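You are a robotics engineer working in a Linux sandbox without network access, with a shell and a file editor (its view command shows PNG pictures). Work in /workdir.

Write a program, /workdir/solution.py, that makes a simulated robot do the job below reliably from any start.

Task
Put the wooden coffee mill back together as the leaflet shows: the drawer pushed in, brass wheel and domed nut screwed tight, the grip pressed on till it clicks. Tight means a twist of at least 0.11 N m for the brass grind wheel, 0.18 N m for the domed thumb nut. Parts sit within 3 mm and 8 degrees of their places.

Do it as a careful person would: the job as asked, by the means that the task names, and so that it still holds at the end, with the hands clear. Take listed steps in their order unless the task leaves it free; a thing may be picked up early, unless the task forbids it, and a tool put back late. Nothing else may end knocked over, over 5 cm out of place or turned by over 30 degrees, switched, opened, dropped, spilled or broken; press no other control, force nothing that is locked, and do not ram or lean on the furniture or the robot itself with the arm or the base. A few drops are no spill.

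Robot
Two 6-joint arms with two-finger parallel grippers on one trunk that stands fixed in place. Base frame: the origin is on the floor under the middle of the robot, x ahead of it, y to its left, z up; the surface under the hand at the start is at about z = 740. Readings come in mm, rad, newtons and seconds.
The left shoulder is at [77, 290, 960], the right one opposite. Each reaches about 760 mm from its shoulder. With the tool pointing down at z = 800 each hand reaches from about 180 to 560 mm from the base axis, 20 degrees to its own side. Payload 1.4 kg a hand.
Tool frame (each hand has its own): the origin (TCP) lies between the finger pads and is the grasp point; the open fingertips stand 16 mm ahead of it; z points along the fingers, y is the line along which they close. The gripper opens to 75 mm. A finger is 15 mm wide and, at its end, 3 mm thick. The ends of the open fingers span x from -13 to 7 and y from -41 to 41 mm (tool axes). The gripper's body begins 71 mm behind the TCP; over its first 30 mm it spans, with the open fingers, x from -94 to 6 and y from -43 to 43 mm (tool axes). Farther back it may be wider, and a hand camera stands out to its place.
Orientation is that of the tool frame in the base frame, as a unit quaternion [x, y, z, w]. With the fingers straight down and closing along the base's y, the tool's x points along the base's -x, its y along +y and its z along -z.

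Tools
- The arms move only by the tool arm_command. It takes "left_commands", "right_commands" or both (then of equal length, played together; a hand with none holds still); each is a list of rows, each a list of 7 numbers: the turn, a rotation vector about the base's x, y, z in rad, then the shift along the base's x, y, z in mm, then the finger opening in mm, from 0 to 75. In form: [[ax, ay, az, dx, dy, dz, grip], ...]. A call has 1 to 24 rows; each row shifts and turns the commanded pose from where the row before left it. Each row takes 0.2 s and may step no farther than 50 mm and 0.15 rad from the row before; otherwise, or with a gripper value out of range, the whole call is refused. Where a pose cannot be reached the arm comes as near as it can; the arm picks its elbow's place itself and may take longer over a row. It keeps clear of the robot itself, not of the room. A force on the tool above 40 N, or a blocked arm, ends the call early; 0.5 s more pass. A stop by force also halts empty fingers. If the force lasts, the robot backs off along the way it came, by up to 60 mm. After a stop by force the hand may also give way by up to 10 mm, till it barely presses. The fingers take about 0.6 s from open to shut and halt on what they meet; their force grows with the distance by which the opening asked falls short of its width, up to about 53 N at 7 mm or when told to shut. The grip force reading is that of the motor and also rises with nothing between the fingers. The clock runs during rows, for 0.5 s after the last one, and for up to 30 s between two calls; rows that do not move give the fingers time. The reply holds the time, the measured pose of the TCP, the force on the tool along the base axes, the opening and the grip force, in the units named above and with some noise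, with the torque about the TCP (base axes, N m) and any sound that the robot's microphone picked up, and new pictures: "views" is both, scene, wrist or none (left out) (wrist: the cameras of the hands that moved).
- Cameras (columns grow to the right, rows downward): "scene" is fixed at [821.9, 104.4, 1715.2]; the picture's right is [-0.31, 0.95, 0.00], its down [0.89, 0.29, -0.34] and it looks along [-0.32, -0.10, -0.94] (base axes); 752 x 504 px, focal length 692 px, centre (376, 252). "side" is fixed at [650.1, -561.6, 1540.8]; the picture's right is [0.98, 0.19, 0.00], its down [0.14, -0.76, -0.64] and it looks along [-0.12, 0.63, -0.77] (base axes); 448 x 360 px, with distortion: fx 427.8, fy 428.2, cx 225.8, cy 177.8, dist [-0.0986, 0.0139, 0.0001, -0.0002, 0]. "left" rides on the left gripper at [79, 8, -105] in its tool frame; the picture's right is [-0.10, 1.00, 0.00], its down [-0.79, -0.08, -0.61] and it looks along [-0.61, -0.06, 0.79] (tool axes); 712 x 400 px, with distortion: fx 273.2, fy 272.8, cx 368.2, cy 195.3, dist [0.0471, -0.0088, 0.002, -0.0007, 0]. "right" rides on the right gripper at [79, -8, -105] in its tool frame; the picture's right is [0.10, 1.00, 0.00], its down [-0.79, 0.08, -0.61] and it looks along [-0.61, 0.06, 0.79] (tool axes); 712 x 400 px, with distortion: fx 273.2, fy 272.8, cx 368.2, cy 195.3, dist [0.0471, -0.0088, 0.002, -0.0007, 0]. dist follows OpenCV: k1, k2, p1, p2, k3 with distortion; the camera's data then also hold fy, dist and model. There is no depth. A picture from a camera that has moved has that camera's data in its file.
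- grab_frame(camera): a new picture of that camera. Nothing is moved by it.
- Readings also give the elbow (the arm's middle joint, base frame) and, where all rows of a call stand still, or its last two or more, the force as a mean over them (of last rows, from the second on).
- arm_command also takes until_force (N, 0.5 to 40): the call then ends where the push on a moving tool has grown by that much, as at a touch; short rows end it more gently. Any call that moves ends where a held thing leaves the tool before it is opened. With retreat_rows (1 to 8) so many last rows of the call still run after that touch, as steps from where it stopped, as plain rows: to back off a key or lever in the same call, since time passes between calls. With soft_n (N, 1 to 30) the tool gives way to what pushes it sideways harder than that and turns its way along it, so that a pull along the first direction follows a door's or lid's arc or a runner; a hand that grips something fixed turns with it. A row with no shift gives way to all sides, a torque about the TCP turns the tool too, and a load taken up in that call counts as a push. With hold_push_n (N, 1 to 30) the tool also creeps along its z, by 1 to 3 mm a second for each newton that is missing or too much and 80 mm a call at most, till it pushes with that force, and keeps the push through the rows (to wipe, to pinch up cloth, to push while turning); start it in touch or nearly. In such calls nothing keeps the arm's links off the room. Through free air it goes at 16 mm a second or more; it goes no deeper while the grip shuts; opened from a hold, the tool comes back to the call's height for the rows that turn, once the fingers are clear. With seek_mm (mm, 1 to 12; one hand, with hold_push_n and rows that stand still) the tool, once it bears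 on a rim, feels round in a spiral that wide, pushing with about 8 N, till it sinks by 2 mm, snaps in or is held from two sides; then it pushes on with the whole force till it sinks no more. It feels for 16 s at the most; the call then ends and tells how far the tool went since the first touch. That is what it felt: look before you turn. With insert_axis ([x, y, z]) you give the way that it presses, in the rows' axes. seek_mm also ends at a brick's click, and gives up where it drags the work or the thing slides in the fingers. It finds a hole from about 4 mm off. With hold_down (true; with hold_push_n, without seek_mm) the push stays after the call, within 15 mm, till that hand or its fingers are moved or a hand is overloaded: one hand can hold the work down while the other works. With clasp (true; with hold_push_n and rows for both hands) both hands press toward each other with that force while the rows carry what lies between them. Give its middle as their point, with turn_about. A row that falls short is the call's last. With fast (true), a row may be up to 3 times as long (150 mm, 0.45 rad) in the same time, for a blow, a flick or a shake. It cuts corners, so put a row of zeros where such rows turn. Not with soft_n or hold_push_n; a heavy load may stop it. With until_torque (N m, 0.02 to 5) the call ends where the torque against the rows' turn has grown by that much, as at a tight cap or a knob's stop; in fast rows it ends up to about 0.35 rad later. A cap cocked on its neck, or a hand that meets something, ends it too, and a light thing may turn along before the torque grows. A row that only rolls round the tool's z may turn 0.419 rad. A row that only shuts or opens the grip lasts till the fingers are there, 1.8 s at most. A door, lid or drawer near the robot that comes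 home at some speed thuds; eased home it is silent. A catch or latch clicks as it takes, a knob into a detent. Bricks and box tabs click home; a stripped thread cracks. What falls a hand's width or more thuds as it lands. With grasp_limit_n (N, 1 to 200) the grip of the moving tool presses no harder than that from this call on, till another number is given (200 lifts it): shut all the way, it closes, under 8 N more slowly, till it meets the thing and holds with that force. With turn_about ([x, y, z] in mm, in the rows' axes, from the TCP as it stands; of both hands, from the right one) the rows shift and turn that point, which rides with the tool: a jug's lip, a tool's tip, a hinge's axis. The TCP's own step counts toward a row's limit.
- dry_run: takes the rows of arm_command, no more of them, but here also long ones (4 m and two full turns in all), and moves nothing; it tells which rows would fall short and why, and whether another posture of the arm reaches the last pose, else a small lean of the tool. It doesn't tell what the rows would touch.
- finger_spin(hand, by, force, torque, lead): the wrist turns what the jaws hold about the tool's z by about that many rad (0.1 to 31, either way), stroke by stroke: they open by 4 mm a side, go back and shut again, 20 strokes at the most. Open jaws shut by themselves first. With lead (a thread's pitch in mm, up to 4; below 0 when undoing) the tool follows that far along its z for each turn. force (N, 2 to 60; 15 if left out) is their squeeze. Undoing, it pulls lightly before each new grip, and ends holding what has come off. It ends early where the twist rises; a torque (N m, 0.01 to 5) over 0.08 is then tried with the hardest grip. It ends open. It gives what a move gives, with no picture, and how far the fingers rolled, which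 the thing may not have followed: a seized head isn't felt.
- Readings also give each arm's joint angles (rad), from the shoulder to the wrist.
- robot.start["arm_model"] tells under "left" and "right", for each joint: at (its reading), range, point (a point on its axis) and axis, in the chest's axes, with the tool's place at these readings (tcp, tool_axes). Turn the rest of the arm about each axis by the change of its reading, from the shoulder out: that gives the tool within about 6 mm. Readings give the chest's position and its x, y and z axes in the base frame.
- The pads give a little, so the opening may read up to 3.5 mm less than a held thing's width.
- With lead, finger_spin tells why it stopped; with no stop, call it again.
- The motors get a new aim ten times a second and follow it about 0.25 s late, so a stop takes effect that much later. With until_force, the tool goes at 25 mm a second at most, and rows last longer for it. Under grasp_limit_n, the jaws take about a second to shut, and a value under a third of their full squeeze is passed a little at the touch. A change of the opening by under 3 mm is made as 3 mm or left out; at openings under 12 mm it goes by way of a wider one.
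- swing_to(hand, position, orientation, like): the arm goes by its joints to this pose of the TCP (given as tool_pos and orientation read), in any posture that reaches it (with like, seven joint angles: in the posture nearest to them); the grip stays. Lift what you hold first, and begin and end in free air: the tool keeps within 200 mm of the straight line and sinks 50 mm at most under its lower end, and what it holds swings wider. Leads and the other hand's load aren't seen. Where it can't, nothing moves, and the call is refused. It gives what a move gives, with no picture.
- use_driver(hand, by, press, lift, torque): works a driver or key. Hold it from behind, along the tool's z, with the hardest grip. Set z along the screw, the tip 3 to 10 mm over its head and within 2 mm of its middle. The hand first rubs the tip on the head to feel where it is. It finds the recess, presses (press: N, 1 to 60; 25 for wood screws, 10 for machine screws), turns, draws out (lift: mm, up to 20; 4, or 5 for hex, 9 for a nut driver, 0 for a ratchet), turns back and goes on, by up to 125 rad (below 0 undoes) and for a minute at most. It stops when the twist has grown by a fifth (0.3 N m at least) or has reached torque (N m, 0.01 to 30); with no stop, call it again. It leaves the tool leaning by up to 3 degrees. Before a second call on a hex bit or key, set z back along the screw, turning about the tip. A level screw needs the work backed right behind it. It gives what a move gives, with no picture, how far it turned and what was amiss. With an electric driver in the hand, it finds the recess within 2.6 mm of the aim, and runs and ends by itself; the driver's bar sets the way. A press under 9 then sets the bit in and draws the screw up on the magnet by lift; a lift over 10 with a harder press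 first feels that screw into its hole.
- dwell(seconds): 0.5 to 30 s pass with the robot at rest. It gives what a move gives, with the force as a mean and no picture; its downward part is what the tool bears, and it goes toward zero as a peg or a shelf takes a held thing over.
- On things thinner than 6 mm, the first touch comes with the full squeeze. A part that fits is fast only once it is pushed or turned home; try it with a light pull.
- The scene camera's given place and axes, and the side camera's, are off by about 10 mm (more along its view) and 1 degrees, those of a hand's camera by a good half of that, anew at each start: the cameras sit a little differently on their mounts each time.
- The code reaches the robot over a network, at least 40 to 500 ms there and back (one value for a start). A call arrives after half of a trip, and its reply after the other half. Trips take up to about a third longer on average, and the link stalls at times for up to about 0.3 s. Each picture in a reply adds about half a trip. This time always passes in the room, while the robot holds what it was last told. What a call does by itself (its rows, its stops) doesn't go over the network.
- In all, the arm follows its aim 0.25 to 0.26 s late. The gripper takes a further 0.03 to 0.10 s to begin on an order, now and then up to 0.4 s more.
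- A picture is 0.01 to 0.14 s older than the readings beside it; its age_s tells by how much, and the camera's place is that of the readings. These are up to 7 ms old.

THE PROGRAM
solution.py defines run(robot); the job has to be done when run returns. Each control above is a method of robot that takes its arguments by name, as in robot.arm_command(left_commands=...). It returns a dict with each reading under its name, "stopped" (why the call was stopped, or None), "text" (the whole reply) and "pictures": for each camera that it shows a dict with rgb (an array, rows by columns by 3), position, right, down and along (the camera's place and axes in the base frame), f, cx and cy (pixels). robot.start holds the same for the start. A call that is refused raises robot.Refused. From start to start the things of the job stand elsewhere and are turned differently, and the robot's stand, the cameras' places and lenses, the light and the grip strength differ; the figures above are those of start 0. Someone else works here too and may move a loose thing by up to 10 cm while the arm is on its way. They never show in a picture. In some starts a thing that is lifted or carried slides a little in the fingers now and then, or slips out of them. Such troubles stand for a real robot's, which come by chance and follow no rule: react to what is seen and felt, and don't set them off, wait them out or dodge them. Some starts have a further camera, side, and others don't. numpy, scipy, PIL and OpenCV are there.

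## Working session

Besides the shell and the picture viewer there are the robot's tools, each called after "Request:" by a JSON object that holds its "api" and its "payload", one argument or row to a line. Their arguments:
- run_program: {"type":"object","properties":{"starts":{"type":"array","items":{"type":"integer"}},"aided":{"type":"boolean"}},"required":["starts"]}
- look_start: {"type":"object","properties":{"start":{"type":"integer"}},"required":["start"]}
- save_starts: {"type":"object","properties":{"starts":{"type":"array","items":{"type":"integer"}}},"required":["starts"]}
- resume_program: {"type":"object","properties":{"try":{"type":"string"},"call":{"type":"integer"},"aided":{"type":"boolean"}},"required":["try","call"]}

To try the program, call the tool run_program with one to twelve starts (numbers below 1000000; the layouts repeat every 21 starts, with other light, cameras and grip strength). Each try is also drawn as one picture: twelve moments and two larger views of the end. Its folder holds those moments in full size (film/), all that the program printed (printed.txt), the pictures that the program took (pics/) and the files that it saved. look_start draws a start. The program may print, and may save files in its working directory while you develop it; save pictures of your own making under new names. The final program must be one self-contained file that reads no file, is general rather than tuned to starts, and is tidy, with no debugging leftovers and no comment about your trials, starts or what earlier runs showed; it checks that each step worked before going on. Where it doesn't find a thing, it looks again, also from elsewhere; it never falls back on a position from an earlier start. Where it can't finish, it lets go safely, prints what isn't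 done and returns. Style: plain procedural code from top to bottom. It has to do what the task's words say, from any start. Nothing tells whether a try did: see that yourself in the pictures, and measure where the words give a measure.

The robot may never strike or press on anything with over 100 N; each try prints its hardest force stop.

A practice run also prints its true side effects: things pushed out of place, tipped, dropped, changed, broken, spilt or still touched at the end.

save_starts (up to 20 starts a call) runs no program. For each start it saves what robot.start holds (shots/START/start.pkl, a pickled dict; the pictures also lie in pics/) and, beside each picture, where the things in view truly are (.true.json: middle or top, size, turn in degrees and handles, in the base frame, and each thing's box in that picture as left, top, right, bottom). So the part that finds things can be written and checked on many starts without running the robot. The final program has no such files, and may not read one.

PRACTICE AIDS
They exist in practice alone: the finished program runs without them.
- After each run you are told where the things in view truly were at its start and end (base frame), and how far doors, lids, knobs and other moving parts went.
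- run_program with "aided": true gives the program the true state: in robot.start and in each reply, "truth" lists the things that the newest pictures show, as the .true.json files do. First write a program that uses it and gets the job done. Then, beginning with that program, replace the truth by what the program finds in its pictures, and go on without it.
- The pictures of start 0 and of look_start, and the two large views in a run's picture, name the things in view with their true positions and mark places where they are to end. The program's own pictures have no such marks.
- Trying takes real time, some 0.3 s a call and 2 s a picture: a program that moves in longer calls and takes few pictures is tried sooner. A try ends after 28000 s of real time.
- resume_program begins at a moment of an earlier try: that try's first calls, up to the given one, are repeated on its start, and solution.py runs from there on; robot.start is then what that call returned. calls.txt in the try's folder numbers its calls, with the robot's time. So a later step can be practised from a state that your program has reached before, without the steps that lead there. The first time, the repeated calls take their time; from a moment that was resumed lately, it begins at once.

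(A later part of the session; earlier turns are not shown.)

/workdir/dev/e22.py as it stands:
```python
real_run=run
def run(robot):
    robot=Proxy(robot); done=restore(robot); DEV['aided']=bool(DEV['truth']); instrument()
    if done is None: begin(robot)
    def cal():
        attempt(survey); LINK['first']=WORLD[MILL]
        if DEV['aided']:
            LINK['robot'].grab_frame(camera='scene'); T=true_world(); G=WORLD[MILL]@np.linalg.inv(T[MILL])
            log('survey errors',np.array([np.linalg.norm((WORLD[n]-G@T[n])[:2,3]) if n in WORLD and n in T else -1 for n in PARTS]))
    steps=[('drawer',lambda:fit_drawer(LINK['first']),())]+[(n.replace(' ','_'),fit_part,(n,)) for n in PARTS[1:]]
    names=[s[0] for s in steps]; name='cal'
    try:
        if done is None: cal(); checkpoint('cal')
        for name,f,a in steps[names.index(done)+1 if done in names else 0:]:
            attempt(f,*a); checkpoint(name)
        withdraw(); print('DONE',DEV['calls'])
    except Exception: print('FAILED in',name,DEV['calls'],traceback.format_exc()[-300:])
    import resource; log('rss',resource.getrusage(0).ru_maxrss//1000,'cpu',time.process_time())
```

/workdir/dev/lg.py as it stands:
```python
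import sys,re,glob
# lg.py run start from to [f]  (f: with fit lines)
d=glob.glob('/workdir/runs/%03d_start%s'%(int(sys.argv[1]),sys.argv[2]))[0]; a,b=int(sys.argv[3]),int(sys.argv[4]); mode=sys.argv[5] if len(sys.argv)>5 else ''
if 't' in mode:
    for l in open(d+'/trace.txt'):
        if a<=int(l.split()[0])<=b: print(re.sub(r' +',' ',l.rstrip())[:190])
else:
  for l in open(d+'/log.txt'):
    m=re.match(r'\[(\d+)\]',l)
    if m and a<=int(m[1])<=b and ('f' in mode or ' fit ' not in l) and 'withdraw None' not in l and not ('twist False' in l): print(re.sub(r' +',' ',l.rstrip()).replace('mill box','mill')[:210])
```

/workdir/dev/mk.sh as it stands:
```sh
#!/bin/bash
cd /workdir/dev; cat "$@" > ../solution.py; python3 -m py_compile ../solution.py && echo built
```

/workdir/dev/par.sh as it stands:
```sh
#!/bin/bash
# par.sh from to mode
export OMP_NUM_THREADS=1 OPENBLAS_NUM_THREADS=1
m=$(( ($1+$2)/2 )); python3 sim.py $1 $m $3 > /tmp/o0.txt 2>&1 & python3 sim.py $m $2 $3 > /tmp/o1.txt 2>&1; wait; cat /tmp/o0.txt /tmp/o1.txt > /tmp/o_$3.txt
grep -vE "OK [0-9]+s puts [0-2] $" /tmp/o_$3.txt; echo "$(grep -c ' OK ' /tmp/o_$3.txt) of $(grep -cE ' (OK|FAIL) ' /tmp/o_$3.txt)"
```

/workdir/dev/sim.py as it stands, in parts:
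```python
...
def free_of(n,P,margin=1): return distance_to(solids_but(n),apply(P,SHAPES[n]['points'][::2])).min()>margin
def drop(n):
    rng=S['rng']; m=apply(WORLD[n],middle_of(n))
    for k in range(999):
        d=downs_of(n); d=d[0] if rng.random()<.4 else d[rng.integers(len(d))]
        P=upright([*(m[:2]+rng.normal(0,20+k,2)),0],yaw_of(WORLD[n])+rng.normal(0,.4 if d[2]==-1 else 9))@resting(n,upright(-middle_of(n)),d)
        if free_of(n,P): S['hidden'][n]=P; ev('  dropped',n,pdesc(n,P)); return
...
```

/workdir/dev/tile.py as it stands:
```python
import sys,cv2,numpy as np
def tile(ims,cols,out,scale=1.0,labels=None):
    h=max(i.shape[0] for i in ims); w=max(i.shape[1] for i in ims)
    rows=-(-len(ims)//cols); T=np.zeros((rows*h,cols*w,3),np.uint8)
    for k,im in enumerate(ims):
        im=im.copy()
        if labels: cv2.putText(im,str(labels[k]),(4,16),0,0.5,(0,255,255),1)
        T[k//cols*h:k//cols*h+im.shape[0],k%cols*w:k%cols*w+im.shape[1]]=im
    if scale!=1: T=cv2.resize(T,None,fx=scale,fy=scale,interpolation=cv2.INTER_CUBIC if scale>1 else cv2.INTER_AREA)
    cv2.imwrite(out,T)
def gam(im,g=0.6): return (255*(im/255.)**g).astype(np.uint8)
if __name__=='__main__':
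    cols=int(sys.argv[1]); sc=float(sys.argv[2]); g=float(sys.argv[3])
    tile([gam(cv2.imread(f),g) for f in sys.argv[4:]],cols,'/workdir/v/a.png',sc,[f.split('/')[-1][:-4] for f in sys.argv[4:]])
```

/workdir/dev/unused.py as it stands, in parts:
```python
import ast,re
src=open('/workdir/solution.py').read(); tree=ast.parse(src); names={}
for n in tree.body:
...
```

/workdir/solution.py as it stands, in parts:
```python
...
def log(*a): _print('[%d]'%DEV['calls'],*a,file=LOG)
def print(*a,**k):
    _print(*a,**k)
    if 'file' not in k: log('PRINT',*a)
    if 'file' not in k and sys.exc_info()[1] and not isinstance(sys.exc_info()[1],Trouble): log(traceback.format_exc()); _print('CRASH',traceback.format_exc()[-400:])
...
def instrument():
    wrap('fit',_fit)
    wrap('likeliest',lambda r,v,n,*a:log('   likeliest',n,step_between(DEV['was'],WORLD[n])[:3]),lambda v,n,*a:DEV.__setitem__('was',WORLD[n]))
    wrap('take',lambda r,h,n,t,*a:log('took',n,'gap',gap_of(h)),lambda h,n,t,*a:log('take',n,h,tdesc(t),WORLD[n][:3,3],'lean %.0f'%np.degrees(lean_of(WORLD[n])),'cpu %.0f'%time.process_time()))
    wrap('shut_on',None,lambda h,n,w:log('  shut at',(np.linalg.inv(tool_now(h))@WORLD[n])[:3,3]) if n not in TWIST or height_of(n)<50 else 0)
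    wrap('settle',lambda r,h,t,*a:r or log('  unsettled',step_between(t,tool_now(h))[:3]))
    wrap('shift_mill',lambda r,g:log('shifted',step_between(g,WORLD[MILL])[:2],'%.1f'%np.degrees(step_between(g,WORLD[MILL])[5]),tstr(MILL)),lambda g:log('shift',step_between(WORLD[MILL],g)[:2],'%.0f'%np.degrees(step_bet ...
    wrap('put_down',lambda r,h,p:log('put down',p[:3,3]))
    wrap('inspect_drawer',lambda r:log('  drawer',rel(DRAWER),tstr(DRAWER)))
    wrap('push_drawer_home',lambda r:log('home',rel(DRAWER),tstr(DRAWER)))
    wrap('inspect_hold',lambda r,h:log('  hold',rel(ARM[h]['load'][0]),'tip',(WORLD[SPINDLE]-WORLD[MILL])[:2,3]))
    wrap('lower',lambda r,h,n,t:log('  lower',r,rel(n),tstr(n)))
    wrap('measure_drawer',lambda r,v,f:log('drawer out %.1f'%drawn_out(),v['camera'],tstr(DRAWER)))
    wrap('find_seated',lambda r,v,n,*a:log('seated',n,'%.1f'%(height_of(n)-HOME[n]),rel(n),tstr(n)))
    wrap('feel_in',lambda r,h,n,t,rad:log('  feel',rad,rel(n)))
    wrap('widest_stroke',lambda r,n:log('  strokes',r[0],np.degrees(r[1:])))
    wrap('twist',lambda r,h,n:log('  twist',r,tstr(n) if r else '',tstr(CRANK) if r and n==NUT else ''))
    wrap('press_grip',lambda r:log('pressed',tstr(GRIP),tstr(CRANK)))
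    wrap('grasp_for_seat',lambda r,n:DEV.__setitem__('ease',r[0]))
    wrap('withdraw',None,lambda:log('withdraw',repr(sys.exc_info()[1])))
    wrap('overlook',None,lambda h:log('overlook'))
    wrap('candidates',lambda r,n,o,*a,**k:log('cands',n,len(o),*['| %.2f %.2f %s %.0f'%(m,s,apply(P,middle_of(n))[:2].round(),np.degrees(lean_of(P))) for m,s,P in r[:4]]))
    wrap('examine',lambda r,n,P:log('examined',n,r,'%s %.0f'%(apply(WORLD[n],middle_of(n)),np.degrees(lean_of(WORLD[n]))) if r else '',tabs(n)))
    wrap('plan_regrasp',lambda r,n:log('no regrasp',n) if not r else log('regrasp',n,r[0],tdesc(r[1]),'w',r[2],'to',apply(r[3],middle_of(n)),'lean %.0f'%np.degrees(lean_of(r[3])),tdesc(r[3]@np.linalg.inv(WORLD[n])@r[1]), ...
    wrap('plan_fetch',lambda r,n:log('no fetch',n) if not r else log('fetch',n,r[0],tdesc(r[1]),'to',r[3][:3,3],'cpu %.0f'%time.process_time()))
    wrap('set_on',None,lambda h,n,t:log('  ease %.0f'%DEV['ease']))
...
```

```bash
cd /workdir/dev; grep -h -A2 moved /tmp/sim_m_*.txt | grep -B2 stand_up | grep -v Trying; time ./par.sh 300 342 s
```

```text
  moved domed nut (674,118,0) (743,53,0)
take domed nut (743,53,0) left hd -60 p 60 jaw 26 w 26 by stand_up elbow 0.68 room 4
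Still running in the background as job /tmp/bash_jobs.1000/efd6a8122392 (pid 16707).
```

```bash
cat /tmp/bash_jobs.1000/efd6a8122392/stdout; cat /tmp/bash_jobs.1000/efd6a8122392/stderr
```

```text
  moved domed nut (674,118,0) (743,53,0)
take domed nut (743,53,0) left hd -60 p 60 jaw 26 w 26 by stand_up elbow 0.68 room 4
300 L6 FAIL 49s puts 1 !! Trying again, as no hand can take the sleeve as it lies.
301 L7 FAIL 111s puts 28 !! Trying again, as the drawer does not come to stand. |   LIMIT travel take right j3 1.59 |   LIMIT travel take right j3 1.52 | !! Trying again, as no hand can take the drawer as it lies.
302 L8 FAIL 17s puts 1 !! Trying again, as no hand can take the drawer as it lies.
303 L9 FAIL 54s puts 0 !! Trying again, as no hand can take the cone burr as it lies.
306 L12 FAIL 74s puts 12 !! Trying again, as there is no free place for the drawer.
307 L13 FAIL 15s puts 2 !! Trying again, as no hand can take the drawer as it lies.
309 L15 OK 40s puts 9 
311 L17 FAIL 48s puts 2 !! Trying again, as no hand can take the cone burr as it lies.
313 L19 OK 38s puts 6 
315 L0 OK 31s puts 3 
317 L2 FAIL 56s puts 2 !! Trying again, as no hand can take the cone burr as it lies.
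318 L3 OK 49s puts 5 
319 L4 FAIL 109s puts 27 !! Trying again, as the drawer does not come to stand. |   LIMIT glide take right j2 0.01 |   LIMIT travel put_down right j2 0.01 | !! Trying again, as no hand can take the drawer as it lies.
321 L6 OK 25s puts 4 
323 L8 OK 45s puts 12 
325 L10 OK 28s puts 6 
327 L12 FAIL 20s puts 1 !! Trying again, as no hand can take the drawer as it lies.
328 L13 FAIL 72s puts 8 !! Trying again, as there is no free place for the drawer.
329 L14 OK 29s puts 3 
331 L16 OK 30s puts 3 
334 L19 FAIL 50s puts 2 !! Trying again, as no hand can take the cone burr as it lies.
335 L20 FAIL 110s puts 31 !! Trying again, as the drawer does not come to stand. |   LIMIT travel put_down right j2 0.03 |   LIMIT glide put_down right j2 0.03 |   LIMIT glide let_go right j2 0.03 |   LIMIT travel park right j2 0.03 |   LIMIT glide take ri
337 L1 OK 35s puts 3 
338 L2 FAIL 60s puts 1 !! Trying again, as no hand can take the sleeve as it lies.
339 L3 FAIL 101s puts 14 !! Trying again, as the drawer does not come to stand. | !! Trying again, as there is no free place for the drawer.
340 L4 OK 24s puts 3 
341 L5 OK 28s puts 4 
27 of 42

real	14m48.074s
user	27m31.054s
sys	0m29.791s
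```

```bash
cd /workdir/dev; for s in 300 302 303 307 311 317 327 334 338; do echo "- $s"; uniq /tmp/sim_s_$s.txt | grep -v "fit_part\|slipped" | tail -5 | grep -v "Trying again, as no hand" | cut -c1-130; done; for s in 301 306 319 328 335 339; do echo "- $s"; uniq /tmp/sim_s_$s.txt | grep -v "slipped\|LIMIT" | head -17 | cut -c1-110; done
```

```text
- 300
  dropped sleeve (541,-20,97 lean 90)
take domed nut (604,65,0) left hd -25 p 40 w 26 by move_aside elbow 1.32 room 10
  put (660,140,10)
FAILED sleeve no hand can take the sleeve as it lies
- 302
take drawer (706,-107,-13) right hd -103 p 27 jaw 23 w 19.6 by stand_up elbow 0.70 room 12
  put (659,-110,2)
  dropped drawer (699,-62,67 lean 90)
FAILED drawer no hand can take the drawer as it lies
- 303
take drawer (644,-222,29) right hd 29 p 43 w 29 by insert_drawer elbow 1.20 room 25
shift [-29.  15.] 24
  dropped cone burr (554,-43,-121 lean 106)
FAILED cone burr no hand can take the cone burr as it lies
- 307
take drawer (748,-149,26) right hd -64 p 55 jaw 53 w 19.6 by stand_up elbow 0.80 room 11
  put (726,-152,11)
  dropped drawer (748,-122,-152 lean 176)
FAILED drawer no hand can take the drawer as it lies
- 311
  put (598,-42,40 lean 20)
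  dropped cone burr (624,-246,107)
  dropped cone burr (535,-17,129)
FAILED cone burr no hand can take the cone burr as it lies
- 317
take crank (571,122,98) left hd -22 p 40 w 22 by move_aside elbow 1.45 room 16
  put (575,197,98)
  dropped crank (534,124,48 lean 90)
FAILED cone burr no hand can take the cone burr as it lies
- 327
take drawer (695,-154,-33) right hd -33 p 49 w 29 by move_aside elbow 0.68 room 2
  put (672,-158,20)
  dropped drawer (688,-134,-18 lean 176)
FAILED drawer no hand can take the drawer as it lies
- 334
  dropped cone burr (642,-25,0 lean 180)
take domed nut (627,87,0) left hd -20 p 40 w 26 by move_aside elbow 1.22 room 10
  put (620,180,10)
FAILED cone burr no hand can take the cone burr as it lies
- 338
  dropped sleeve (528,2,22)
take crank (572,120,98) left hd -22 p 40 w 22 by move_aside elbow 1.48 room 16
  put (575,217,98)
FAILED sleeve no hand can take the sleeve as it lies
- 301
shift [-15.   0.] -24
take drawer (687,-60,11) right hd 11 p 49 w 29 by insert_drawer elbow 0.91 room 2
  dropped drawer (592,-42,79 lean 176)
take drawer (592,-42,79 lean 176) right hd -12 p 26 jaw 22 w 19.6 by stand_up elbow 1.19 room 10
  put (590,-63,94 lean 176)
take cone burr (550,-124,0) right hd 55 p 34 w 18 by move_aside elbow 1.49 room 20
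  put (540,-260,-50)
take drawer (587,-63,94 lean 176) right hd 3 p 20 jaw 15 w 19.6 by stand_up elbow 1.05 room 9
  put (582,-126,64 lean 176)
take drawer (581,-126,65 lean 176) right hd -25 p 21 w 19.6 by stand_up elbow 1.18 room 11
  put (584,-146,80 lean 176)
take drawer (584,-146,80 lean 176) right hd 80 p 27 w 29.0 by stand_up elbow 1.01 room 20
  put (557,-153,110 lean 176)
take drawer (555,-152,110 lean 176) right hd 20 p 15 w 52.0 by stand_up elbow 1.12 room 10
  put (530,-175,125 lean 176)
take sleeve (584,-196,0) right hd 50 p 49 w 16 by move_aside elbow 1.66 room 2
  put (620,-20,-15)
- 306
take drawer (695,-154,-34) right hd -34 p 49 w 29 by move_aside elbow 0.69 room 1
  put (672,-158,20)
shift [0. 0.] -16
take drawer (674,-158,20) right hd 20 p 46 w 29 by insert_drawer elbow 0.99 room 25
  dropped drawer (671,-132,76 lean 176)
take drawer (671,-132,76 lean 176) right hd -15 p 27 jaw 15 w 19.6 by stand_up elbow 0.78 room 10
  put (622,-194,31 lean 176)
take drawer (624,-195,31 lean 176) right hd 31 p 35 w 29.0 by stand_up elbow 1.22 room 15
  put (562,-195,-14 lean 176)
take drawer (562,-195,-13 lean 176) right hd 77 p 25 w 19.6 by stand_up elbow 0.79 room 17
  put (550,-187,17 lean 176)
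take drawer (550,-184,17 lean 176) right hd 107 p 21 w 19.6 by stand_up elbow 0.80 room 10
  put (546,-212,32 lean 176)
take drawer (547,-212,32 lean 176) right hd -58 p 3 w 52.0 by stand_up elbow 0.75 room 6
  put (543,-248,-13 lean 176)
take hopper (460,-237,-79) left hd -54 p 58 w 20 by move_aside elbow 1.22 room 6
  put (620,-20,-79)
- 319
shift [0. 0.] -24
take drawer (719,-151,22) right hd 22 p 49 w 29 by insert_drawer elbow 0.66 room 9
  dropped drawer (675,-106,38)
take drawer (675,-106,38) right hd 38 p 46 w 29 by insert_drawer elbow 0.72 room 13
  dropped drawer (605,-63,93 lean 90)
take drawer (605,-63,93 lean 90) right hd 3 p 33 w 33.0 by stand_up elbow 1.17 room 11
  put (565,-167,48 lean 90)
  dropped drawer (585,-101,-105 lean 176)
take drawer (585,-101,-105 lean 176) right hd -15 p 37 w 52.0 by stand_up elbow 1.28 room 12
  put (542,-137,-45 lean 176)
take drawer (540,-138,-45 lean 176) right hd 45 p 25 w 19.6 by stand_up elbow 1.08 room 15
  put (548,-154,15 lean 176)
take drawer (549,-155,16 lean 176) right hd 16 p 23 w 29.0 by stand_up elbow 1.37 room 16
  put (551,-176,46 lean 176)
take drawer (552,-175,45 lean 176) right hd -45 p 7 w 19.6 by stand_up elbow 1.10 room 21
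  put (566,-172,90 lean 176)
take drawer (563,-172,89 lean 176) right hd -1 p 21 w 52.0 by stand_up elbow 1.28 room 12
- 328
take drawer (748,-69,14) right hd -76 p 53 jaw 52 w 19.6 by stand_up elbow 0.71 room 11
  put (655,-112,29)
take drawer (655,-113,30) right hd 30 p 55 w 29 by insert_drawer elbow 1.35 room 17
  dropped drawer (630,-50,-87 lean 90)
take drawer (630,-50,-87 lean 90) left hd -57 p 75 w 19.6 by stand_up elbow 1.37 room 10
  put (573,20,-57 lean 90)
take drawer (574,20,-59 lean 90) left hd -29 p 51 w 19.6 by stand_up elbow 1.59 room 29
  put (541,106,-29 lean 90)
take drawer (539,105,-29 lean 90) left hd -37 p 15 w 19.6 by stand_up elbow 0.83 room 17
  put (505,110,-29 lean 90)
take drawer (507,108,-31 lean 90) left hd -31 p 59 w 19.6 by stand_up elbow 2.23 room 28
  put (483,133,-31 lean 90)
take drawer (482,135,-32 lean 90) left hd -17 p 29 w 19.6 by stand_up elbow 1.80 room 52
  put (469,168,-17 lean 90)
take drawer (466,169,-17 lean 90) left hd -24 p 65 w 19.6 by stand_up elbow 2.60 room 22
  put (441,193,-32 lean 90)
take drawer (440,195,-30 lean 90) left hd -0 p 25 w 19.6 by stand_up elbow 1.99 room 30
- 335
take drawer (741,-49,-32) right hd 58 p 58 jaw -22 w 19.6 by stand_up elbow 0.82 room 9
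  put (631,-80,-2)
shift [0. 0.] -8
take drawer (630,-82,-2) right hd -2 p 52 w 29 by insert_drawer elbow 1.42 room 6
  dropped drawer (627,-89,64 lean 176)
take drawer (627,-89,64 lean 176) right hd -28 p 27 jaw 22 w 19.6 by stand_up elbow 1.05 room 10
  put (585,-138,34 lean 176)
take drawer (585,-137,34 lean 176) right hd 34 p 35 w 29.0 by stand_up elbow 1.40 room 15
  put (554,-178,4 lean 176)
  dropped drawer (584,-156,-99 lean 176)
take drawer (584,-156,-99 lean 176) right hd -9 p 29 w 52.0 by stand_up elbow 1.19 room 20
  put (548,-141,-39 lean 176)
take drawer (548,-142,-38 lean 176) right hd 52 p 27 w 19.6 by stand_up elbow 0.96 room 10
  put (549,-167,7 lean 176)
take drawer (550,-168,7 lean 176) right hd 96 p 22 jaw -7 w 19.6 by stand_up elbow 1.12 room 11
  put (570,-194,37 lean 176)
take drawer (570,-192,38 lean 176) right hd 38 p 27 w 29.0 by stand_up elbow 1.35 room 20
- 339
take drawer (735,-77,9) right hd -81 p 53 jaw 52 w 19.6 by stand_up elbow 0.81 room 11
  put (682,-104,9)
  dropped drawer (696,-82,16)
shift [  0. -45.] -24
take drawer (696,-82,16) right hd 16 p 49 w 29 by insert_drawer elbow 0.71 room 12
  dropped drawer (656,-110,-7 lean 90)
take drawer (656,-110,-7 lean 90) right hd 83 p 45 jaw -15 w 19.6 by stand_up elbow 0.68 room 10
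  put (643,-142,-7 lean 90)
take drawer (643,-142,-7 lean 90) right hd 83 p 45 jaw -15 w 19.6 by stand_up elbow 0.88 room 15
  put (608,-146,-7 lean 90)
  dropped drawer (627,-136,171 lean 90)
take drawer (627,-136,171 lean 90) right hd 81 p 32 jaw -23 w 19.6 by stand_up elbow 0.87 room 7
  put (592,-212,126 lean 90)
take drawer (592,-211,127 lean 90) right hd 37 p 23 w 33.0 by stand_up elbow 1.15 room 28
  put (546,-258,82 lean 90)
take sleeve (507,-214,0) right hd -55 p 37 w 16 by move_aside elbow 1.56 room 4
  put (660,-120,70)
```

```bash
cd /workdir/runs; python3 - <<'E'
import glob,re
n=0;tot=0
for f in sorted(glob.glob('0[4-6]*/log.txt')):
    L=open(f).read().split('\n'); sol=open(f.replace('log.txt','solution.py')).read()
    if 'def drop' in sol or 'DROP' in sol: continue
    tot+=1; take=''
    for i,l in enumerate(L):
        if '] take ' in l: take=re.sub(r' +',' ',l)[:75]
        if 'PRINT' in l and 'slipped' in l:
            nm=l.split('as the ')[1].split(' slipped')[0]; ex=[x for x in L[i:i+150] if ('examined '+nm) in x or 'seated '+nm in x][:1]
            print(f[:12],l.split()[0],take,'->',re.sub(r' +',' ',ex[0])[-75:] if ex else None)
print(tot)
E
grep -h slipped 0[5-6]*/printed.txt | sort | uniq -c
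```

```text
042_start10/ [596] [589] take grip left hd -5 p 40 [502.3 279. 740. ] cpu 85 -> ean 0.5 TRUE grip [ 79. 3. 170.] yaw -74.0 tilt 0 | mill [528. -3.] 101.0 0
047_start2/l [255] [248] take hopper right hd -72 p 31 [ 425. -230.4 740. ] cpu 67 -> None
047_start7/l [230] [223] take sleeve right hd -10 p 40 [ 584.3 -196. 740. ] cpu 65 -> None
049_start11/ [314] [304] take hopper right hd 76 p 37 [ 436.5 -260.7 740. ] lean 0 cpu 163 -> er True [ 430.5 -255.3 764.5] 0 TRUE [434.0, -256.0, 764.0] tilt 0 yaw 95.0
049_start11/ [347] [340] take hopper right hd 80 p 37 [ 430.6 -255.3 740.1] lean 0 cpu 211 -> er True [ 491.2 -202. 764.7] 0 TRUE [495.0, -203.0, 764.0] tilt 0 yaw 101.0
049_start11/ [417] [410] take brass wheel left hd -40 p 40 [438.3 122.7 740. ] lean 0 cpu 268 ->  wheel True [436. 123. 746.1] 0 TRUE [439.0, 122.0, 746.0] tilt 0 yaw 122.0
049_start16/ [210] [199] take sleeve right hd 15 p 40 [ 565. -116.9 740. ] lean 0 cpu 56 -> True [ 563.1 -140. 747.9] 90 TRUE [568.0, -141.0, 747.0] tilt 90 yaw -177.0
049_start16/ [277] [268] take sleeve right hd 0 p 43 [ 564.2 -162.1 739.6] lean 0 cpu 147 -> e True [ 558. -172.7 747.9] 90 TRUE [563.0, -173.0, 747.0] tilt 90 yaw 89.0
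049_start16/ [369] [360] take hopper right hd 78 p 40 [ 458.1 -222.8 740. ] lean 0 cpu 215 -> er True [ 482.6 -210.2 764.5] 0 TRUE [488.0, -210.0, 764.0] tilt 0 yaw 97.0
049_start17/ [136] [130] take cone burr right hd 20 p 43 [ 515.6 -141.9 740. ] lean 0 cpu 56 -> rr True [ 424.6 -186.6 752.8] 0 TRUE [418.0, -190.0, 753.0] tilt 0 yaw 89.0
049_start18/ [158] [150] take cone burr right hd 30 p 46 [614.9 -46. 740. ] lean 0 cpu 72 -> ne burr True [609. -46. 753.3] 0 TRUE [601.0, -46.0, 753.0] tilt 0 yaw 54.0
049_start2/l [434] [424] take crank left hd -17 p 40 [576. 83.6 740. ] lean 0 cpu 81 -> d crank True [598.7 87. 750.9] 0 TRUE [603.0, 85.0, 751.0] tilt 0 yaw -20.0
049_start7/l [178] [154] take cone burr right hd 15 p 43 [ 549.6 -124.5 740. ] lean 0 cpu 61 -> [210] examined cone burr False TRUE [471.0, -4.0, 838.0] tilt 0 yaw 105.0
053_start21/ [674] [664] take domed nut right hd 33 p 41 jaw 27 [613.7 -2.6 752.8] lean 90 cpu -> omed nut True [625.8 5.8 751. ] 0 TRUE [624.0, 15.0, 751.0] tilt 0 yaw 56.0
053_start24/ [659] [649] take domed nut left hd -40 p 52 [618.5 42.3 740. ] lean 0 cpu 161 -> omed nut True [619.5 41. 750.7] 0 TRUE [625.0, 41.0, 751.0] tilt 0 yaw 66.0
053_start26/ [263] [254] take hopper right hd 61 p 40 [ 450.6 -259.4 740. ] lean 0 cpu 75 ->  True [ 428.6 -238.6 774. ] 65 TRUE [432.0, -239.0, 774.0] tilt 65 yaw 84.0
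053_start34/ [283] [272] take hopper right hd 70 p 40 [ 416.8 -233.5 740. ] lean 0 cpu 139 -> er True [ 420.2 -233.4 764.5] 0 TRUE [421.0, -240.0, 764.0] tilt 0 yaw 94.0
053_start34/ [458] [452] take lock ring left hd -10 p 40 [475.7 219.6 740. ] lean 0 cpu 195 ->  ring True [477. 220.1 744.2] 0 TRUE [483.0, 211.0, 744.0] tilt 0 yaw 100.0
053_start39/ [165] [98] take drawer right hd 12 p 55 [ 723.1 -108.2 740. ] lean 0 cpu 57 -> r True [ 719.5 -147.2 759. ] 0 TRUE [711.0, -146.0, 759.0] tilt 0 yaw -31.0
057_start50/ [283] [277] take hopper right hd 57 p 40 [ 474.6 -231.4 740. ] lean 0 cpu 76 -> er True [ 470.6 -231.3 764.3] 0 TRUE [455.0, -234.0, 764.0] tilt 0 yaw 76.0
058_start44/ [451] [440] take lock ring left hd -35 p 40 [403.8 153.1 740. ] lean 0 cpu 143 -> k ring True [431.1 113. 744. ] 0 TRUE [433.0, 112.0, 744.0] tilt 0 yaw 79.0
058_start46/ [211] [205] take ring burr right hd 55 p 43 [ 468.9 -103.6 740. ] lean 0 cpu 64 -> rr True [ 455.7 -114.1 749.5] 0 TRUE [443.0, -110.0, 750.0] tilt 0 yaw 89.0
065_start46/ [430] [421] take lock ring left hd -10 p 40 [496.6 205.5 740. ] lean 0 cpu 86 ->  ring True [503.8 193.4 744.1] 0 TRUE [489.0, 197.0, 744.0] tilt 0 yaw 42.0
067_start58/ [598] [591] take grip left hd 0 p 40 [528.4 280.7 740. ] lean 0 cpu 88 ->  grip True [496.2 110.2 758.6] 0 TRUE [501.0, 110.0, 759.0] tilt 0 yaw 78.0
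067_start63/ [660] [649] take grip left hd -15 p 43 [491.3 251. 740. ] lean 0 cpu 157 -> rip True [679.6 18.1 753.6] 81 TRUE [678.0, 27.0, 753.0] tilt 79 yaw -113.0
90
      3 Trying again, as the domed nut slipped out of the fingers.
      1 Trying again, as the drawer slipped out of the fingers.
      3 Trying again, as the grip slipped out of the fingers.
      3 Trying again, as the hopper slipped out of the fingers.
      4 Trying again, as the lock ring slipped out of the fingers.
      1 Trying again, as the ring burr slipped out of the fingers.
```

```bash
cd /workdir/dev; sed 's/for name,f,a in steps\[names.index(done)+1 if done in names else 0:\]:/for name,f,a in steps[:1]:/' e22.py > e25.py; ./mk.sh p/*.py h.py e25.py; grep "CK cal" ../runs/067_start{20,63,66,75}/log.txt ../runs/06[0-5]_start{13,34,55}/log.txt ../runs/05*_start{13,34,55}/log.txt 2>/dev/null
```

```text
built
../runs/067_start20/log.txt:[83] CK cal call 83 t 179.8 cpu 42
../runs/067_start63/log.txt:[81] CK cal call 81 t 179.0 cpu 42
../runs/067_start66/log.txt:[81] CK cal call 81 t 172.5 cpu 41
../runs/067_start75/log.txt:[81] CK cal call 81 t 187.5 cpu 40
../runs/065_start55/log.txt:[83] CK cal call 83 t 192.9 cpu 40
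../runs/053_start34/log.txt:[80] CK cal call 80 t 175.0 cpu 40
```

Request:
{"api": "resume_program", "payload": {
  "try": "067_start20",
  "call": 83,
  "aided": true
}}

```text
start 20: the program ran to its end; ended at 320 s after 72 calls; force stops 0; side effects: none; picture: runs/068_start20/film.png
truly, at the start (base frame, mm): table mill box middle [446.0, 5.0, 835.0], turned 81.0 degrees; cone burr middle [489.0, -102.0, 753.0], turned 102.0 degrees; ring burr middle [431.0, -118.0, 750.0], turned 87.0 degrees; white sleeve middle [533.0, -261.0, 751.0], turned 113.0 degrees; green hopper middle [454.0, -231.0, 764.0], turned 108.0 degrees; red lock ring middle [473.0, 234.0, 744.0], turned 97.0 degrees; black crank middle [551.0, 169.0, 751.0], turned 96.0 degrees; grounds tray middle [726.0, -54.0, 759.0], turned -33.0 degrees; brass grind wheel middle [442.0, 125.0, 746.0], turned 112.0 degrees; domed thumb nut middle [683.0, 113.0, 751.0], turned 66.0 degrees; wooden crank grip middle [677.0, 215.0, 759.0], turned 89.0 degrees; leaflet middle [261.0, -10.0, 873.0], turned 90.0 degrees; deck board middle [380.0, 730.0, 747.0], turned 180.0 degrees; blue clock rim middle [490.0, -415.0, 749.0], turned 90.0 degrees
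truly, at the end (base frame, mm): table mill box middle [444.0, 5.0, 835.0], turned 74.0 degrees; cone burr middle [489.0, -102.0, 753.0], turned 102.0 degrees; ring burr middle [431.0, -118.0, 750.0], turned 87.0 degrees; white sleeve middle [533.0, -261.0, 751.0], turned 113.0 degrees; green hopper middle [454.0, -231.0, 764.0], turned 108.0 degrees; red lock ring middle [473.0, 234.0, 744.0], turned 97.0 degrees; black crank middle [551.0, 169.0, 751.0], turned 96.0 degrees; grounds tray middle [464.0, -1.0, 773.0], turned 74.0 degrees; brass grind wheel middle [442.0, 125.0, 746.0], turned 112.0 degrees; domed thumb nut middle [683.0, 113.0, 751.0], turned 66.0 degrees; wooden crank grip middle [677.0, 215.0, 759.0], turned 89.0 degrees; blue clock rim middle [490.0, -415.0, 749.0], turned 90.0 degrees; leaflet middle [261.0, -620.0, 873.0], turned 90.0 degrees; tide clock case middle [515.0, -620.0, 760.0], turned 90.0 degrees; red clock hand middle [633.0, -393.0, 746.0], turned 160.0 degrees; clock cell middle [644.0, -485.0, 755.0], turned 90.0 degrees
DONE 155
```

Request:
{"api": "resume_program", "payload": {
  "try": "067_start63",
  "call": 81,
  "aided": true
}}

```text
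start 63: the program ran to its end; ended at 373 s after 93 calls; force stops 0; side effects: none; picture: runs/069_start63/film.png
truly, at the start (base frame, mm): table mill box middle [503.0, -16.0, 835.0], turned 102.0 degrees; cone burr middle [523.0, -135.0, 753.0], turned 94.0 degrees; ring burr middle [442.0, -133.0, 750.0], turned 84.0 degrees; white sleeve middle [674.0, -105.0, 751.0], turned 97.0 degrees; green hopper middle [447.0, -230.0, 764.0], turned 93.0 degrees; red lock ring middle [395.0, 284.0, 744.0], turned 73.0 degrees; black crank middle [516.0, 160.0, 751.0], turned 61.0 degrees; grounds tray middle [744.0, -86.0, 759.0], turned -12.0 degrees; brass grind wheel middle [427.0, 97.0, 746.0], turned 78.0 degrees; domed thumb nut middle [619.0, -1.0, 751.0], turned 74.0 degrees; wooden crank grip middle [489.0, 257.0, 759.0], turned 98.0 degrees; blue clock rim middle [490.0, -415.0, 749.0], turned 90.0 degrees; leaflet middle [261.0, -620.0, 873.0], turned 90.0 degrees; deck board middle [380.0, 730.0, 747.0], turned 180.0 degrees; leaflet middle [271.0, 70.0, 873.0], turned 78.0 degrees; red clock hand middle [634.0, -393.0, 746.0], turned 160.0 degrees
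truly, at the end (base frame, mm): table mill box middle [488.0, -16.0, 835.0], turned 103.0 degrees; cone burr middle [523.0, -135.0, 753.0], turned 94.0 degrees; ring burr middle [442.0, -133.0, 750.0], turned 84.0 degrees; white sleeve middle [674.0, -105.0, 751.0], turned 97.0 degrees; green hopper middle [447.0, -230.0, 764.0], turned 93.0 degrees; red lock ring middle [395.0, 284.0, 744.0], turned 73.0 degrees; black crank middle [516.0, 160.0, 751.0], turned 61.0 degrees; grounds tray middle [508.0, -12.0, 773.0], turned 103.0 degrees; brass grind wheel middle [427.0, 97.0, 746.0], turned 78.0 degrees; domed thumb nut middle [619.0, -1.0, 751.0], turned 74.0 degrees; wooden crank grip middle [489.0, 257.0, 759.0], turned 98.0 degrees; blue clock rim middle [490.0, -415.0, 749.0], turned 90.0 degrees; leaflet middle [261.0, -620.0, 873.0], turned 90.0 degrees; red clock hand middle [634.0, -393.0, 746.0], turned 160.0 degrees; tide clock case middle [515.0, -620.0, 760.0], turned 90.0 degrees; clock cell middle [644.0, -485.0, 755.0], turned 90.0 degrees
DONE 174
```

Request:
{"api": "resume_program", "payload": {
  "try": "067_start66",
  "call": 81,
  "aided": true
}}

```text
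start 66: the program ran to its end; ended at 372 s after 95 calls; force stops 0; side effects: none; picture: runs/070_start66/film.png
truly, at the start (base frame, mm): table mill box middle [500.0, -14.0, 835.0], turned 84.0 degrees; cone burr middle [608.0, -64.0, 753.0], turned 64.0 degrees; ring burr middle [473.0, -151.0, 750.0], turned 81.0 degrees; white sleeve middle [514.0, -216.0, 751.0], turned 65.0 degrees; green hopper middle [440.0, -246.0, 764.0], turned 99.0 degrees; red lock ring middle [519.0, 233.0, 744.0], turned 82.0 degrees; black crank middle [564.0, 133.0, 751.0], turned 102.0 degrees; grounds tray middle [743.0, -79.0, 759.0], turned 8.0 degrees; brass grind wheel middle [404.0, 91.0, 746.0], turned 96.0 degrees; domed thumb nut middle [624.0, 44.0, 751.0], turned 70.0 degrees; wooden crank grip middle [502.0, 105.0, 759.0], turned 50.0 degrees; leaflet middle [261.0, -620.0, 873.0], turned 90.0 degrees; blue clock rim middle [490.0, -415.0, 749.0], turned 90.0 degrees; tide clock case middle [515.0, -620.0, 760.0], turned 90.0 degrees; deck board middle [380.0, 730.0, 747.0], turned 180.0 degrees
truly, at the end (base frame, mm): table mill box middle [500.0, -14.0, 835.0], turned 83.0 degrees; cone burr middle [608.0, -64.0, 753.0], turned 64.0 degrees; ring burr middle [473.0, -151.0, 750.0], turned 81.0 degrees; white sleeve middle [514.0, -216.0, 751.0], turned 65.0 degrees; green hopper middle [440.0, -246.0, 764.0], turned 99.0 degrees; red lock ring middle [519.0, 233.0, 744.0], turned 82.0 degrees; black crank middle [564.0, 133.0, 751.0], turned 102.0 degrees; grounds tray middle [521.0, -17.0, 773.0], turned 83.0 degrees; brass grind wheel middle [404.0, 91.0, 746.0], turned 96.0 degrees; domed thumb nut middle [624.0, 44.0,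 751.0], turned 70.0 degrees; wooden crank grip middle [502.0, 105.0, 759.0], turned 50.0 degrees; blue clock rim middle [490.0, -415.0, 749.0], turned 90.0 degrees; leaflet middle [261.0, -620.0, 873.0], turned 90.0 degrees; red clock hand middle [633.0, -393.0, 746.0], turned 160.0 degrees; tide clock case middle [515.0, -620.0, 760.0], turned 90.0 degrees; clock cell middle [644.0, -485.0, 755.0], turned 90.0 degrees
DONE 176
```

Request:
{"api": "resume_program", "payload": {
  "try": "065_start55",
  "call": 83,
  "aided": true
}}

```text
start 55: the program ran to its end; ended at 446 s after 89 calls; force stops 0; side effects: none; picture: runs/071_start55/film.png
truly, at the start (base frame, mm): table mill box middle [451.0, 3.0, 835.0], turned 79.0 degrees; cone burr middle [550.0, -119.0, 753.0], turned 114.0 degrees; ring burr middle [462.0, -121.0, 750.0], turned 72.0 degrees; white sleeve middle [508.0, -208.0, 751.0], turned 72.0 degrees; green hopper middle [418.0, -241.0, 764.0], turned 86.0 degrees; red lock ring middle [482.0, 211.0, 744.0], turned 112.0 degrees; black crank middle [527.0, 186.0, 751.0], turned 90.0 degrees; grounds tray middle [751.0, -80.0, 759.0], turned 13.0 degrees; brass grind wheel middle [400.0, 143.0, 746.0], turned 83.0 degrees; domed thumb nut middle [633.0, 20.0, 751.0], turned 63.0 degrees; wooden crank grip middle [723.0, 72.0, 759.0], turned 104.0 degrees; leaflet middle [261.0, -620.0, 873.0], turned 90.0 degrees; leaflet middle [261.0, -10.0, 873.0], turned 90.0 degrees; blue clock rim middle [490.0, -415.0, 749.0], turned 90.0 degrees; tide clock case middle [515.0, -620.0, 760.0], turned 90.0 degrees; clock cell middle [644.0, -485.0, 755.0], turned 90.0 degrees
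truly, at the end (base frame, mm): table mill box middle [451.0, 3.0, 835.0], turned 79.0 degrees; cone burr middle [550.0, -119.0, 753.0], turned 114.0 degrees; ring burr middle [462.0, -121.0, 750.0], turned 72.0 degrees; white sleeve middle [508.0, -208.0, 751.0], turned 72.0 degrees; green hopper middle [418.0, -241.0, 764.0], turned 86.0 degrees; red lock ring middle [482.0, 211.0, 744.0], turned 112.0 degrees; black crank middle [527.0, 186.0, 751.0], turned 90.0 degrees; grounds tray middle [471.0, -2.0, 773.0], turned 79.0 degrees; brass grind wheel middle [400.0, 143.0, 746.0], turned 83.0 degrees; domed thumb nut middle [620.0, 116.0, 751.0], turned 53.0 degrees; wooden crank grip middle [723.0, 72.0, 759.0], turned 104.0 degrees; blue clock rim middle [490.0, -415.0, 749.0], turned 90.0 degrees; leaflet middle [261.0, -620.0, 873.0], turned 90.0 degrees; tide clock case middle [515.0, -620.0, 760.0], turned 90.0 degrees; red clock hand middle [633.0, -393.0, 746.0], turned 160.0 degrees; clock cell middle [644.0, -485.0, 755.0], turned 90.0 degrees
Trying again, as the drawer is not where it was.
DONE 172
```

```bash
cd /workdir/dev; for a in "68 20" "69 63" "70 66"; do echo "-- $a"; python3 lg.py $a 0 112 f | head -16; done; python3 lg.py 71 55 0 140 f | head -40
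```

```text
-- 68 20
[0] restored /workdir/runs/067_start20/ck_cal.pkl diff 0.40
[86] fit 1 mill 0.84/334 d[ 0.4 -0.4 0. ] 0.2
[86] fit 1 hopper 0.85/159 d[-0.3 -0.2 -0. ] 0.5
[86] fit 1 drawer 0.90/167 d[-0.7 0.3 -0. ] 0.1
[86] fit 1 ring burr 0.95/65 d[ 0. 0. -0.] 0.0
[86] fit 1 crank 0.97/77 d[-0.1 -0. 0. ] 0.1
[86] fit 1 brass wheel 1.00/37 d[-0.2 -0.3 -0. ] 0.0
[86] fit 1 lock ring 1.00/23 d[-0.2 -0.2 -0. ] 0.0
[86] fit 1 grip 1.00/19 d[-0.3 0.1 0. ] 0.0
[86] fit 1 cone burr 0.97/34 d[-0.2 -0.1 -0. ] 0.0
[86] fit 1 domed nut 0.96/27 d[ 0. 0.1 -0. ] 0.0
[86] fit 1 sleeve 1.00/23 d[-0.2 -0. -0. ] 0.0
[86] no regrasp drawer
[86] fetch drawer right hd 58 p 55 jaw -15 to [ 629.5 -103.9 740. ] cpu 3
[86] take drawer right hd 58 p 55 jaw -15 [727.8 -68.6 740. ] lean 0 cpu 3
[88] fit 1 drawer 0.97/119 d[ 1.7 -0.6 0.4] 0.9
-- 69 63
[0] restored /workdir/runs/067_start63/ck_cal.pkl diff 0.60
[84] fit 1 mill 0.79/340 d[-0.1 -0.2 -0. ] 0.1
[84] fit 1 hopper 0.85/134 d[-0.4 0. -0. ] 0.8
[84] fit 1 drawer 0.89/176 d[ 0.7 -0.5 -0. ] 1.2
[84] fit 1 ring burr 0.82/55 d[-0.1 0.1 -0. ] 0.0
[84] fit 1 crank 0.96/70 d[-0.4 -0.4 -0. ] 0.1
[84] fit 1 brass wheel 1.00/33 d[ 0. -0.6 -0. ] 0.0
[84] fit 1 lock ring 0.96/28 d[-0.1 -0.1 -0. ] 0.0
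[84] fit 1 grip 0.96/23 d[-0.4 -0.2 -0. ] 0.0
[84] fit 1 cone burr 0.92/26 d[-0.3 0.1 0. ] 0.0
[84] fit 1 domed nut 0.96/26 d[ 0. 0.3 -0. ] 0.0
[84] fit 1 sleeve 1.00/21 d[-0.6 -0.1 0. ] 0.0
[84] no regrasp drawer
[84] fetch drawer right hd -13 p 61 to [ 724.7 -151.3 740. ] cpu 2
[84] take drawer right hd -13 p 61 [ 739.3 -118.2 740. ] lean 0 cpu 2
[86] fit 1 drawer 0.81/243 d[-1.2 0.8 0.4] 1.1
-- 70 66
[0] restored /workdir/runs/067_start66/ck_cal.pkl diff 0.40
[84] fit 1 mill 0.75/244 d[0.1 0. 0. ] 0.1
[84] fit 1 hopper 0.72/145 d[-0. -0. -0.] 0.4
[84] fit 1 drawer 0.87/149 d[-0.3 -0.1 -0. ] 0.0
[84] fit 1 ring burr 1.00/52 d[-0.1 0.1 0. ] 0.0
[84] fit 1 crank 0.98/63 d[-0.3 -0. -0. ] 0.0
[84] fit 1 brass wheel 1.00/30 d[ 0.2 -0.6 -0. ] 0.0
[84] fit 1 lock ring 1.00/25 d[ 0.2 -0.5 -0. ] 0.0
[84] fit 1 grip 1.00/17 d[-0.1 -0.1 -0. ] 0.0
[84] fit 1 cone burr 0.90/30 d[-0.1 -0.1 0. ] 0.0
[84] fit 1 domed nut 0.96/24 d[ 0. 0. -0.] 0.0
[84] fit 1 sleeve 0.93/14 d[ 0.2 -0. 0. ] 0.0
[84] no regrasp drawer
[84] fetch drawer right hd -81 p -7 jaw 53 to [ 679.8 -107.4 740. ] cpu 3
[84] take drawer right hd -81 p -7 jaw 53 [739.3 -99.9 740. ] lean 0 cpu 3
[86] fit 1 drawer 0.72/321 d[-0.6 -0.6 -0.1] 0.3
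[0] restored /workdir/runs/065_start55/ck_cal.pkl diff 0.70
[86] fit 1 mill 0.82/347 d[-1. -0.7 0.1] 0.1
[86] fit 1 hopper 0.83/210 d[-0.8 -0.4 0. ] 0.0
[86] fit 1 drawer 0.81/156 d[1. 0.6 0. ] 0.3
[86] fit 1 ring burr 0.99/69 d[-0.1 -0. 0. ] 0.0
[86] fit 1 crank 0.98/55 d[0.2 0.8 0. ] 0.1
[86] fit 1 brass wheel 1.00/35 d[-0.2 0.3 -0. ] 0.0
[86] fit 1 lock ring 1.00/24 d[-0.1 0.4 0. ] 0.0
[86] fit 1 grip 0.95/20 d[1.3 1.3 0. ] 0.0
[86] fit 1 cone burr 0.95/39 d[ 0.3 -0.1 0. ] 0.0
[86] fit 1 domed nut 0.93/28 d[0.8 0.6 0. ] 0.0
[86] fit 1 sleeve 1.00/18 d[-0.1 0.1 -0. ] 0.0
[86] no regrasp drawer
[86] fetch drawer right hd -76 p 13 jaw 53 to [ 673.7 -132.1 740. ] cpu 3
[86] take drawer right hd -76 p 13 jaw 53 [753.8 -91. 740. ] lean 0 cpu 3
[88] fit 1 drawer 0.49/341 d[-1.2 -0.5 -0.3] 2.4
[88] fit 1 drawer 0.59/338 d[ 0.5 0.3 -0.9] 0.8
[88] PRINT Trying again, as the drawer is not where it was.
[92] fit 1 mill 0.81/345 d[-0.6 -0.3 0.1] 0.1
[92] fit 1 hopper 0.85/209 d[-0.3 -0.1 0. ] 0.1
[92] fit 1 ring burr 0.99/69 d[-0.1 -0. 0. ] 0.0
[92] fit 1 crank 0.95/55 d[0.1 0.3 0. ] 0.0
[92] fit 1 brass wheel 1.00/35 d[-0.1 0.1 -0. ] 0.0
[92] fit 1 lock ring 1.00/24 d[-0. 0.2 -0. ] 0.0
[92] fit 1 grip 0.95/20 d[0.6 0.5 0. ] 0.0
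[92] fit 1 cone burr 0.97/39 d[ 0.1 -0. 0. ] 0.0
[92] fit 1 domed nut 0.92/26 d[ 0.3 0.3 -0. ] 0.0
[92] fit 1 sleeve 1.00/18 d[-0. 0. -0.] 0.0
[92] overlook
[101] overlook
[110] fit 9 drawer 0.79/1065 d[-3.4 0.5 0. ] 3.8
[110] fit 9 drawer 0.71/836 d[-0.8 -0.4 -0.2] 1.2
[110] fit 9 drawer 0.61/848 d[-1.8 -1.2 -0.1] 1.8
[110] fit 9 drawer 0.66/1032 d[ 2. -1.8 0.2] 4.4
[110] fit 9 drawer 0.48/843 d[-1.4 0.1 -0.2] 3.7
[110] fit 9 drawer 0.30/819 d[1.8 0.6 0. ] 0.5
[110] fit 9 drawer 0.36/1100 d[ 1.2 -0.5 -0.1] 0.1
[110] fit 9 drawer 0.36/1068 d[-0.7 -0.8 -0.2] 1.8
[110] fit 9 drawer 0.40/868 d[ 2.7 1.3 -0.1] 2.3
[110] fit 9 drawer 0.28/808 d[1.1 0.5 0.4] 0.6
```

```bash
cd /workdir/dev; for a in "68 20" "69 63" "70 66"; do echo "-- $a"; python3 lg.py $a 87 108 f | head -8; done; python3 lg.py 71 55 111 145 | head -20; cd ../runs; ls 071_start55/ov_*drawer_right* | head -3;  python3 ../dev/tile.py 2 0.6 1 $(ls 071_start55/ov_*c88*drawer_right*) $(ls 070_start66/ov_*drawer_right* | head -1)  $(ls 068_start20/ov_*drawer_right* | head -1)
```

```text
-- 68 20
[88] fit 1 drawer 0.97/119 d[ 1.7 -0.6 0.4] 0.9
[88] fit 1 drawer 0.98/121 d[-2.5 -4.6 0.4] 0.9
[94] unsettled [-0.5 0.2 -1.8]
[94] shut at [-4.6 4.2 42.1]
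[96] took drawer gap 17.8
[102] fit 1 drawer 0.92/191 d[0.7 5.3 0.9] 2.0
[102] fit 1 drawer 0.92/190 d[ 0.5 -0.4 0.9] 0.8
[102] put down [ 629.5 -103.9 740. ]
-- 69 63
[89] shut at [36.9 3.6 16.3]
[91] took drawer gap 6.8
[97] fit 1 drawer 0.84/360 d[ 4.8 -0. 0.6] 1.1
[97] fit 1 drawer 0.82/374 d[-0.6 -0.4 0.8] 0.3
[97] put down [ 724.7 -151.3 740. ]
[98] shift [-15. 0.] -32
[100] fit 1 mill 0.82/763 d[-0.2 -0.5 0.2] 0.2
[100] fit 1 mill 0.82/763 d[-0.2 -0.5 0.2] 0.2
-- 70 66
[89] shut at [ 24.5 -16.7 26.6]
[91] took drawer gap 18.1
[97] fit 1 drawer 0.58/359 d[1.8 1.5 0.6] 0.6
[97] fit 1 drawer 0.55/350 d[-3.5 0.9 2.9] 0.5
[97] put down [ 679.8 -107.4 740. ]
[98] shift [ 0. -30.] -32
[100] fit 1 mill 0.84/669 d[ 0.4 -0.5 0.6] 0.3
[100] fit 1 mill 0.84/672 d[-1. -0.5 0.6] 0.3
[115] cands drawer 2 | 0.43 0.83 [746. -69.] 0 | 0.30 0.83 [746. -69.] 0 | 0.26 0.57 [764. -37.] 0 | 0.25 0.57 [747. -67.] 176
[116] examined drawer True [746. -68.5 758.5] 0 TRUE [751.0, -80.0, 759.0] tilt 0 yaw 13.0
[116] no regrasp drawer
[116] fetch drawer right hd -76 p 13 jaw 52 to [ 671.6 -132.6 739.6] cpu 92
[116] take drawer right hd -76 p 13 jaw 52 [751.6 -91.4 739.6] lean 0 cpu 92
[121] shut at [ 28.4 -17. 18.9]
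[123] took drawer gap 18.3
[130] put down [ 671.6 -132.6 739.6]
[131] take drawer right hd 15 p 52 [ 676.7 -132.7 738.7] lean 0 cpu 93
[136] shut at [19.8 14. 23.7]
[138] took drawer gap 28.9
[144] drawer [ 1. -142.8 29.3] yaw 0.3 lean 1.5 TRUE drawer [ 1.7 -142.5 29. ] yaw 0.0 tilt 1 | mill [451. 3.] 79.0 0
071_start55/ov_001_c88_drawer_right.jpg
071_start55/ov_002_c88_drawer_right.jpg
071_start55/ov_003_c115_drawer_right.jpg
```

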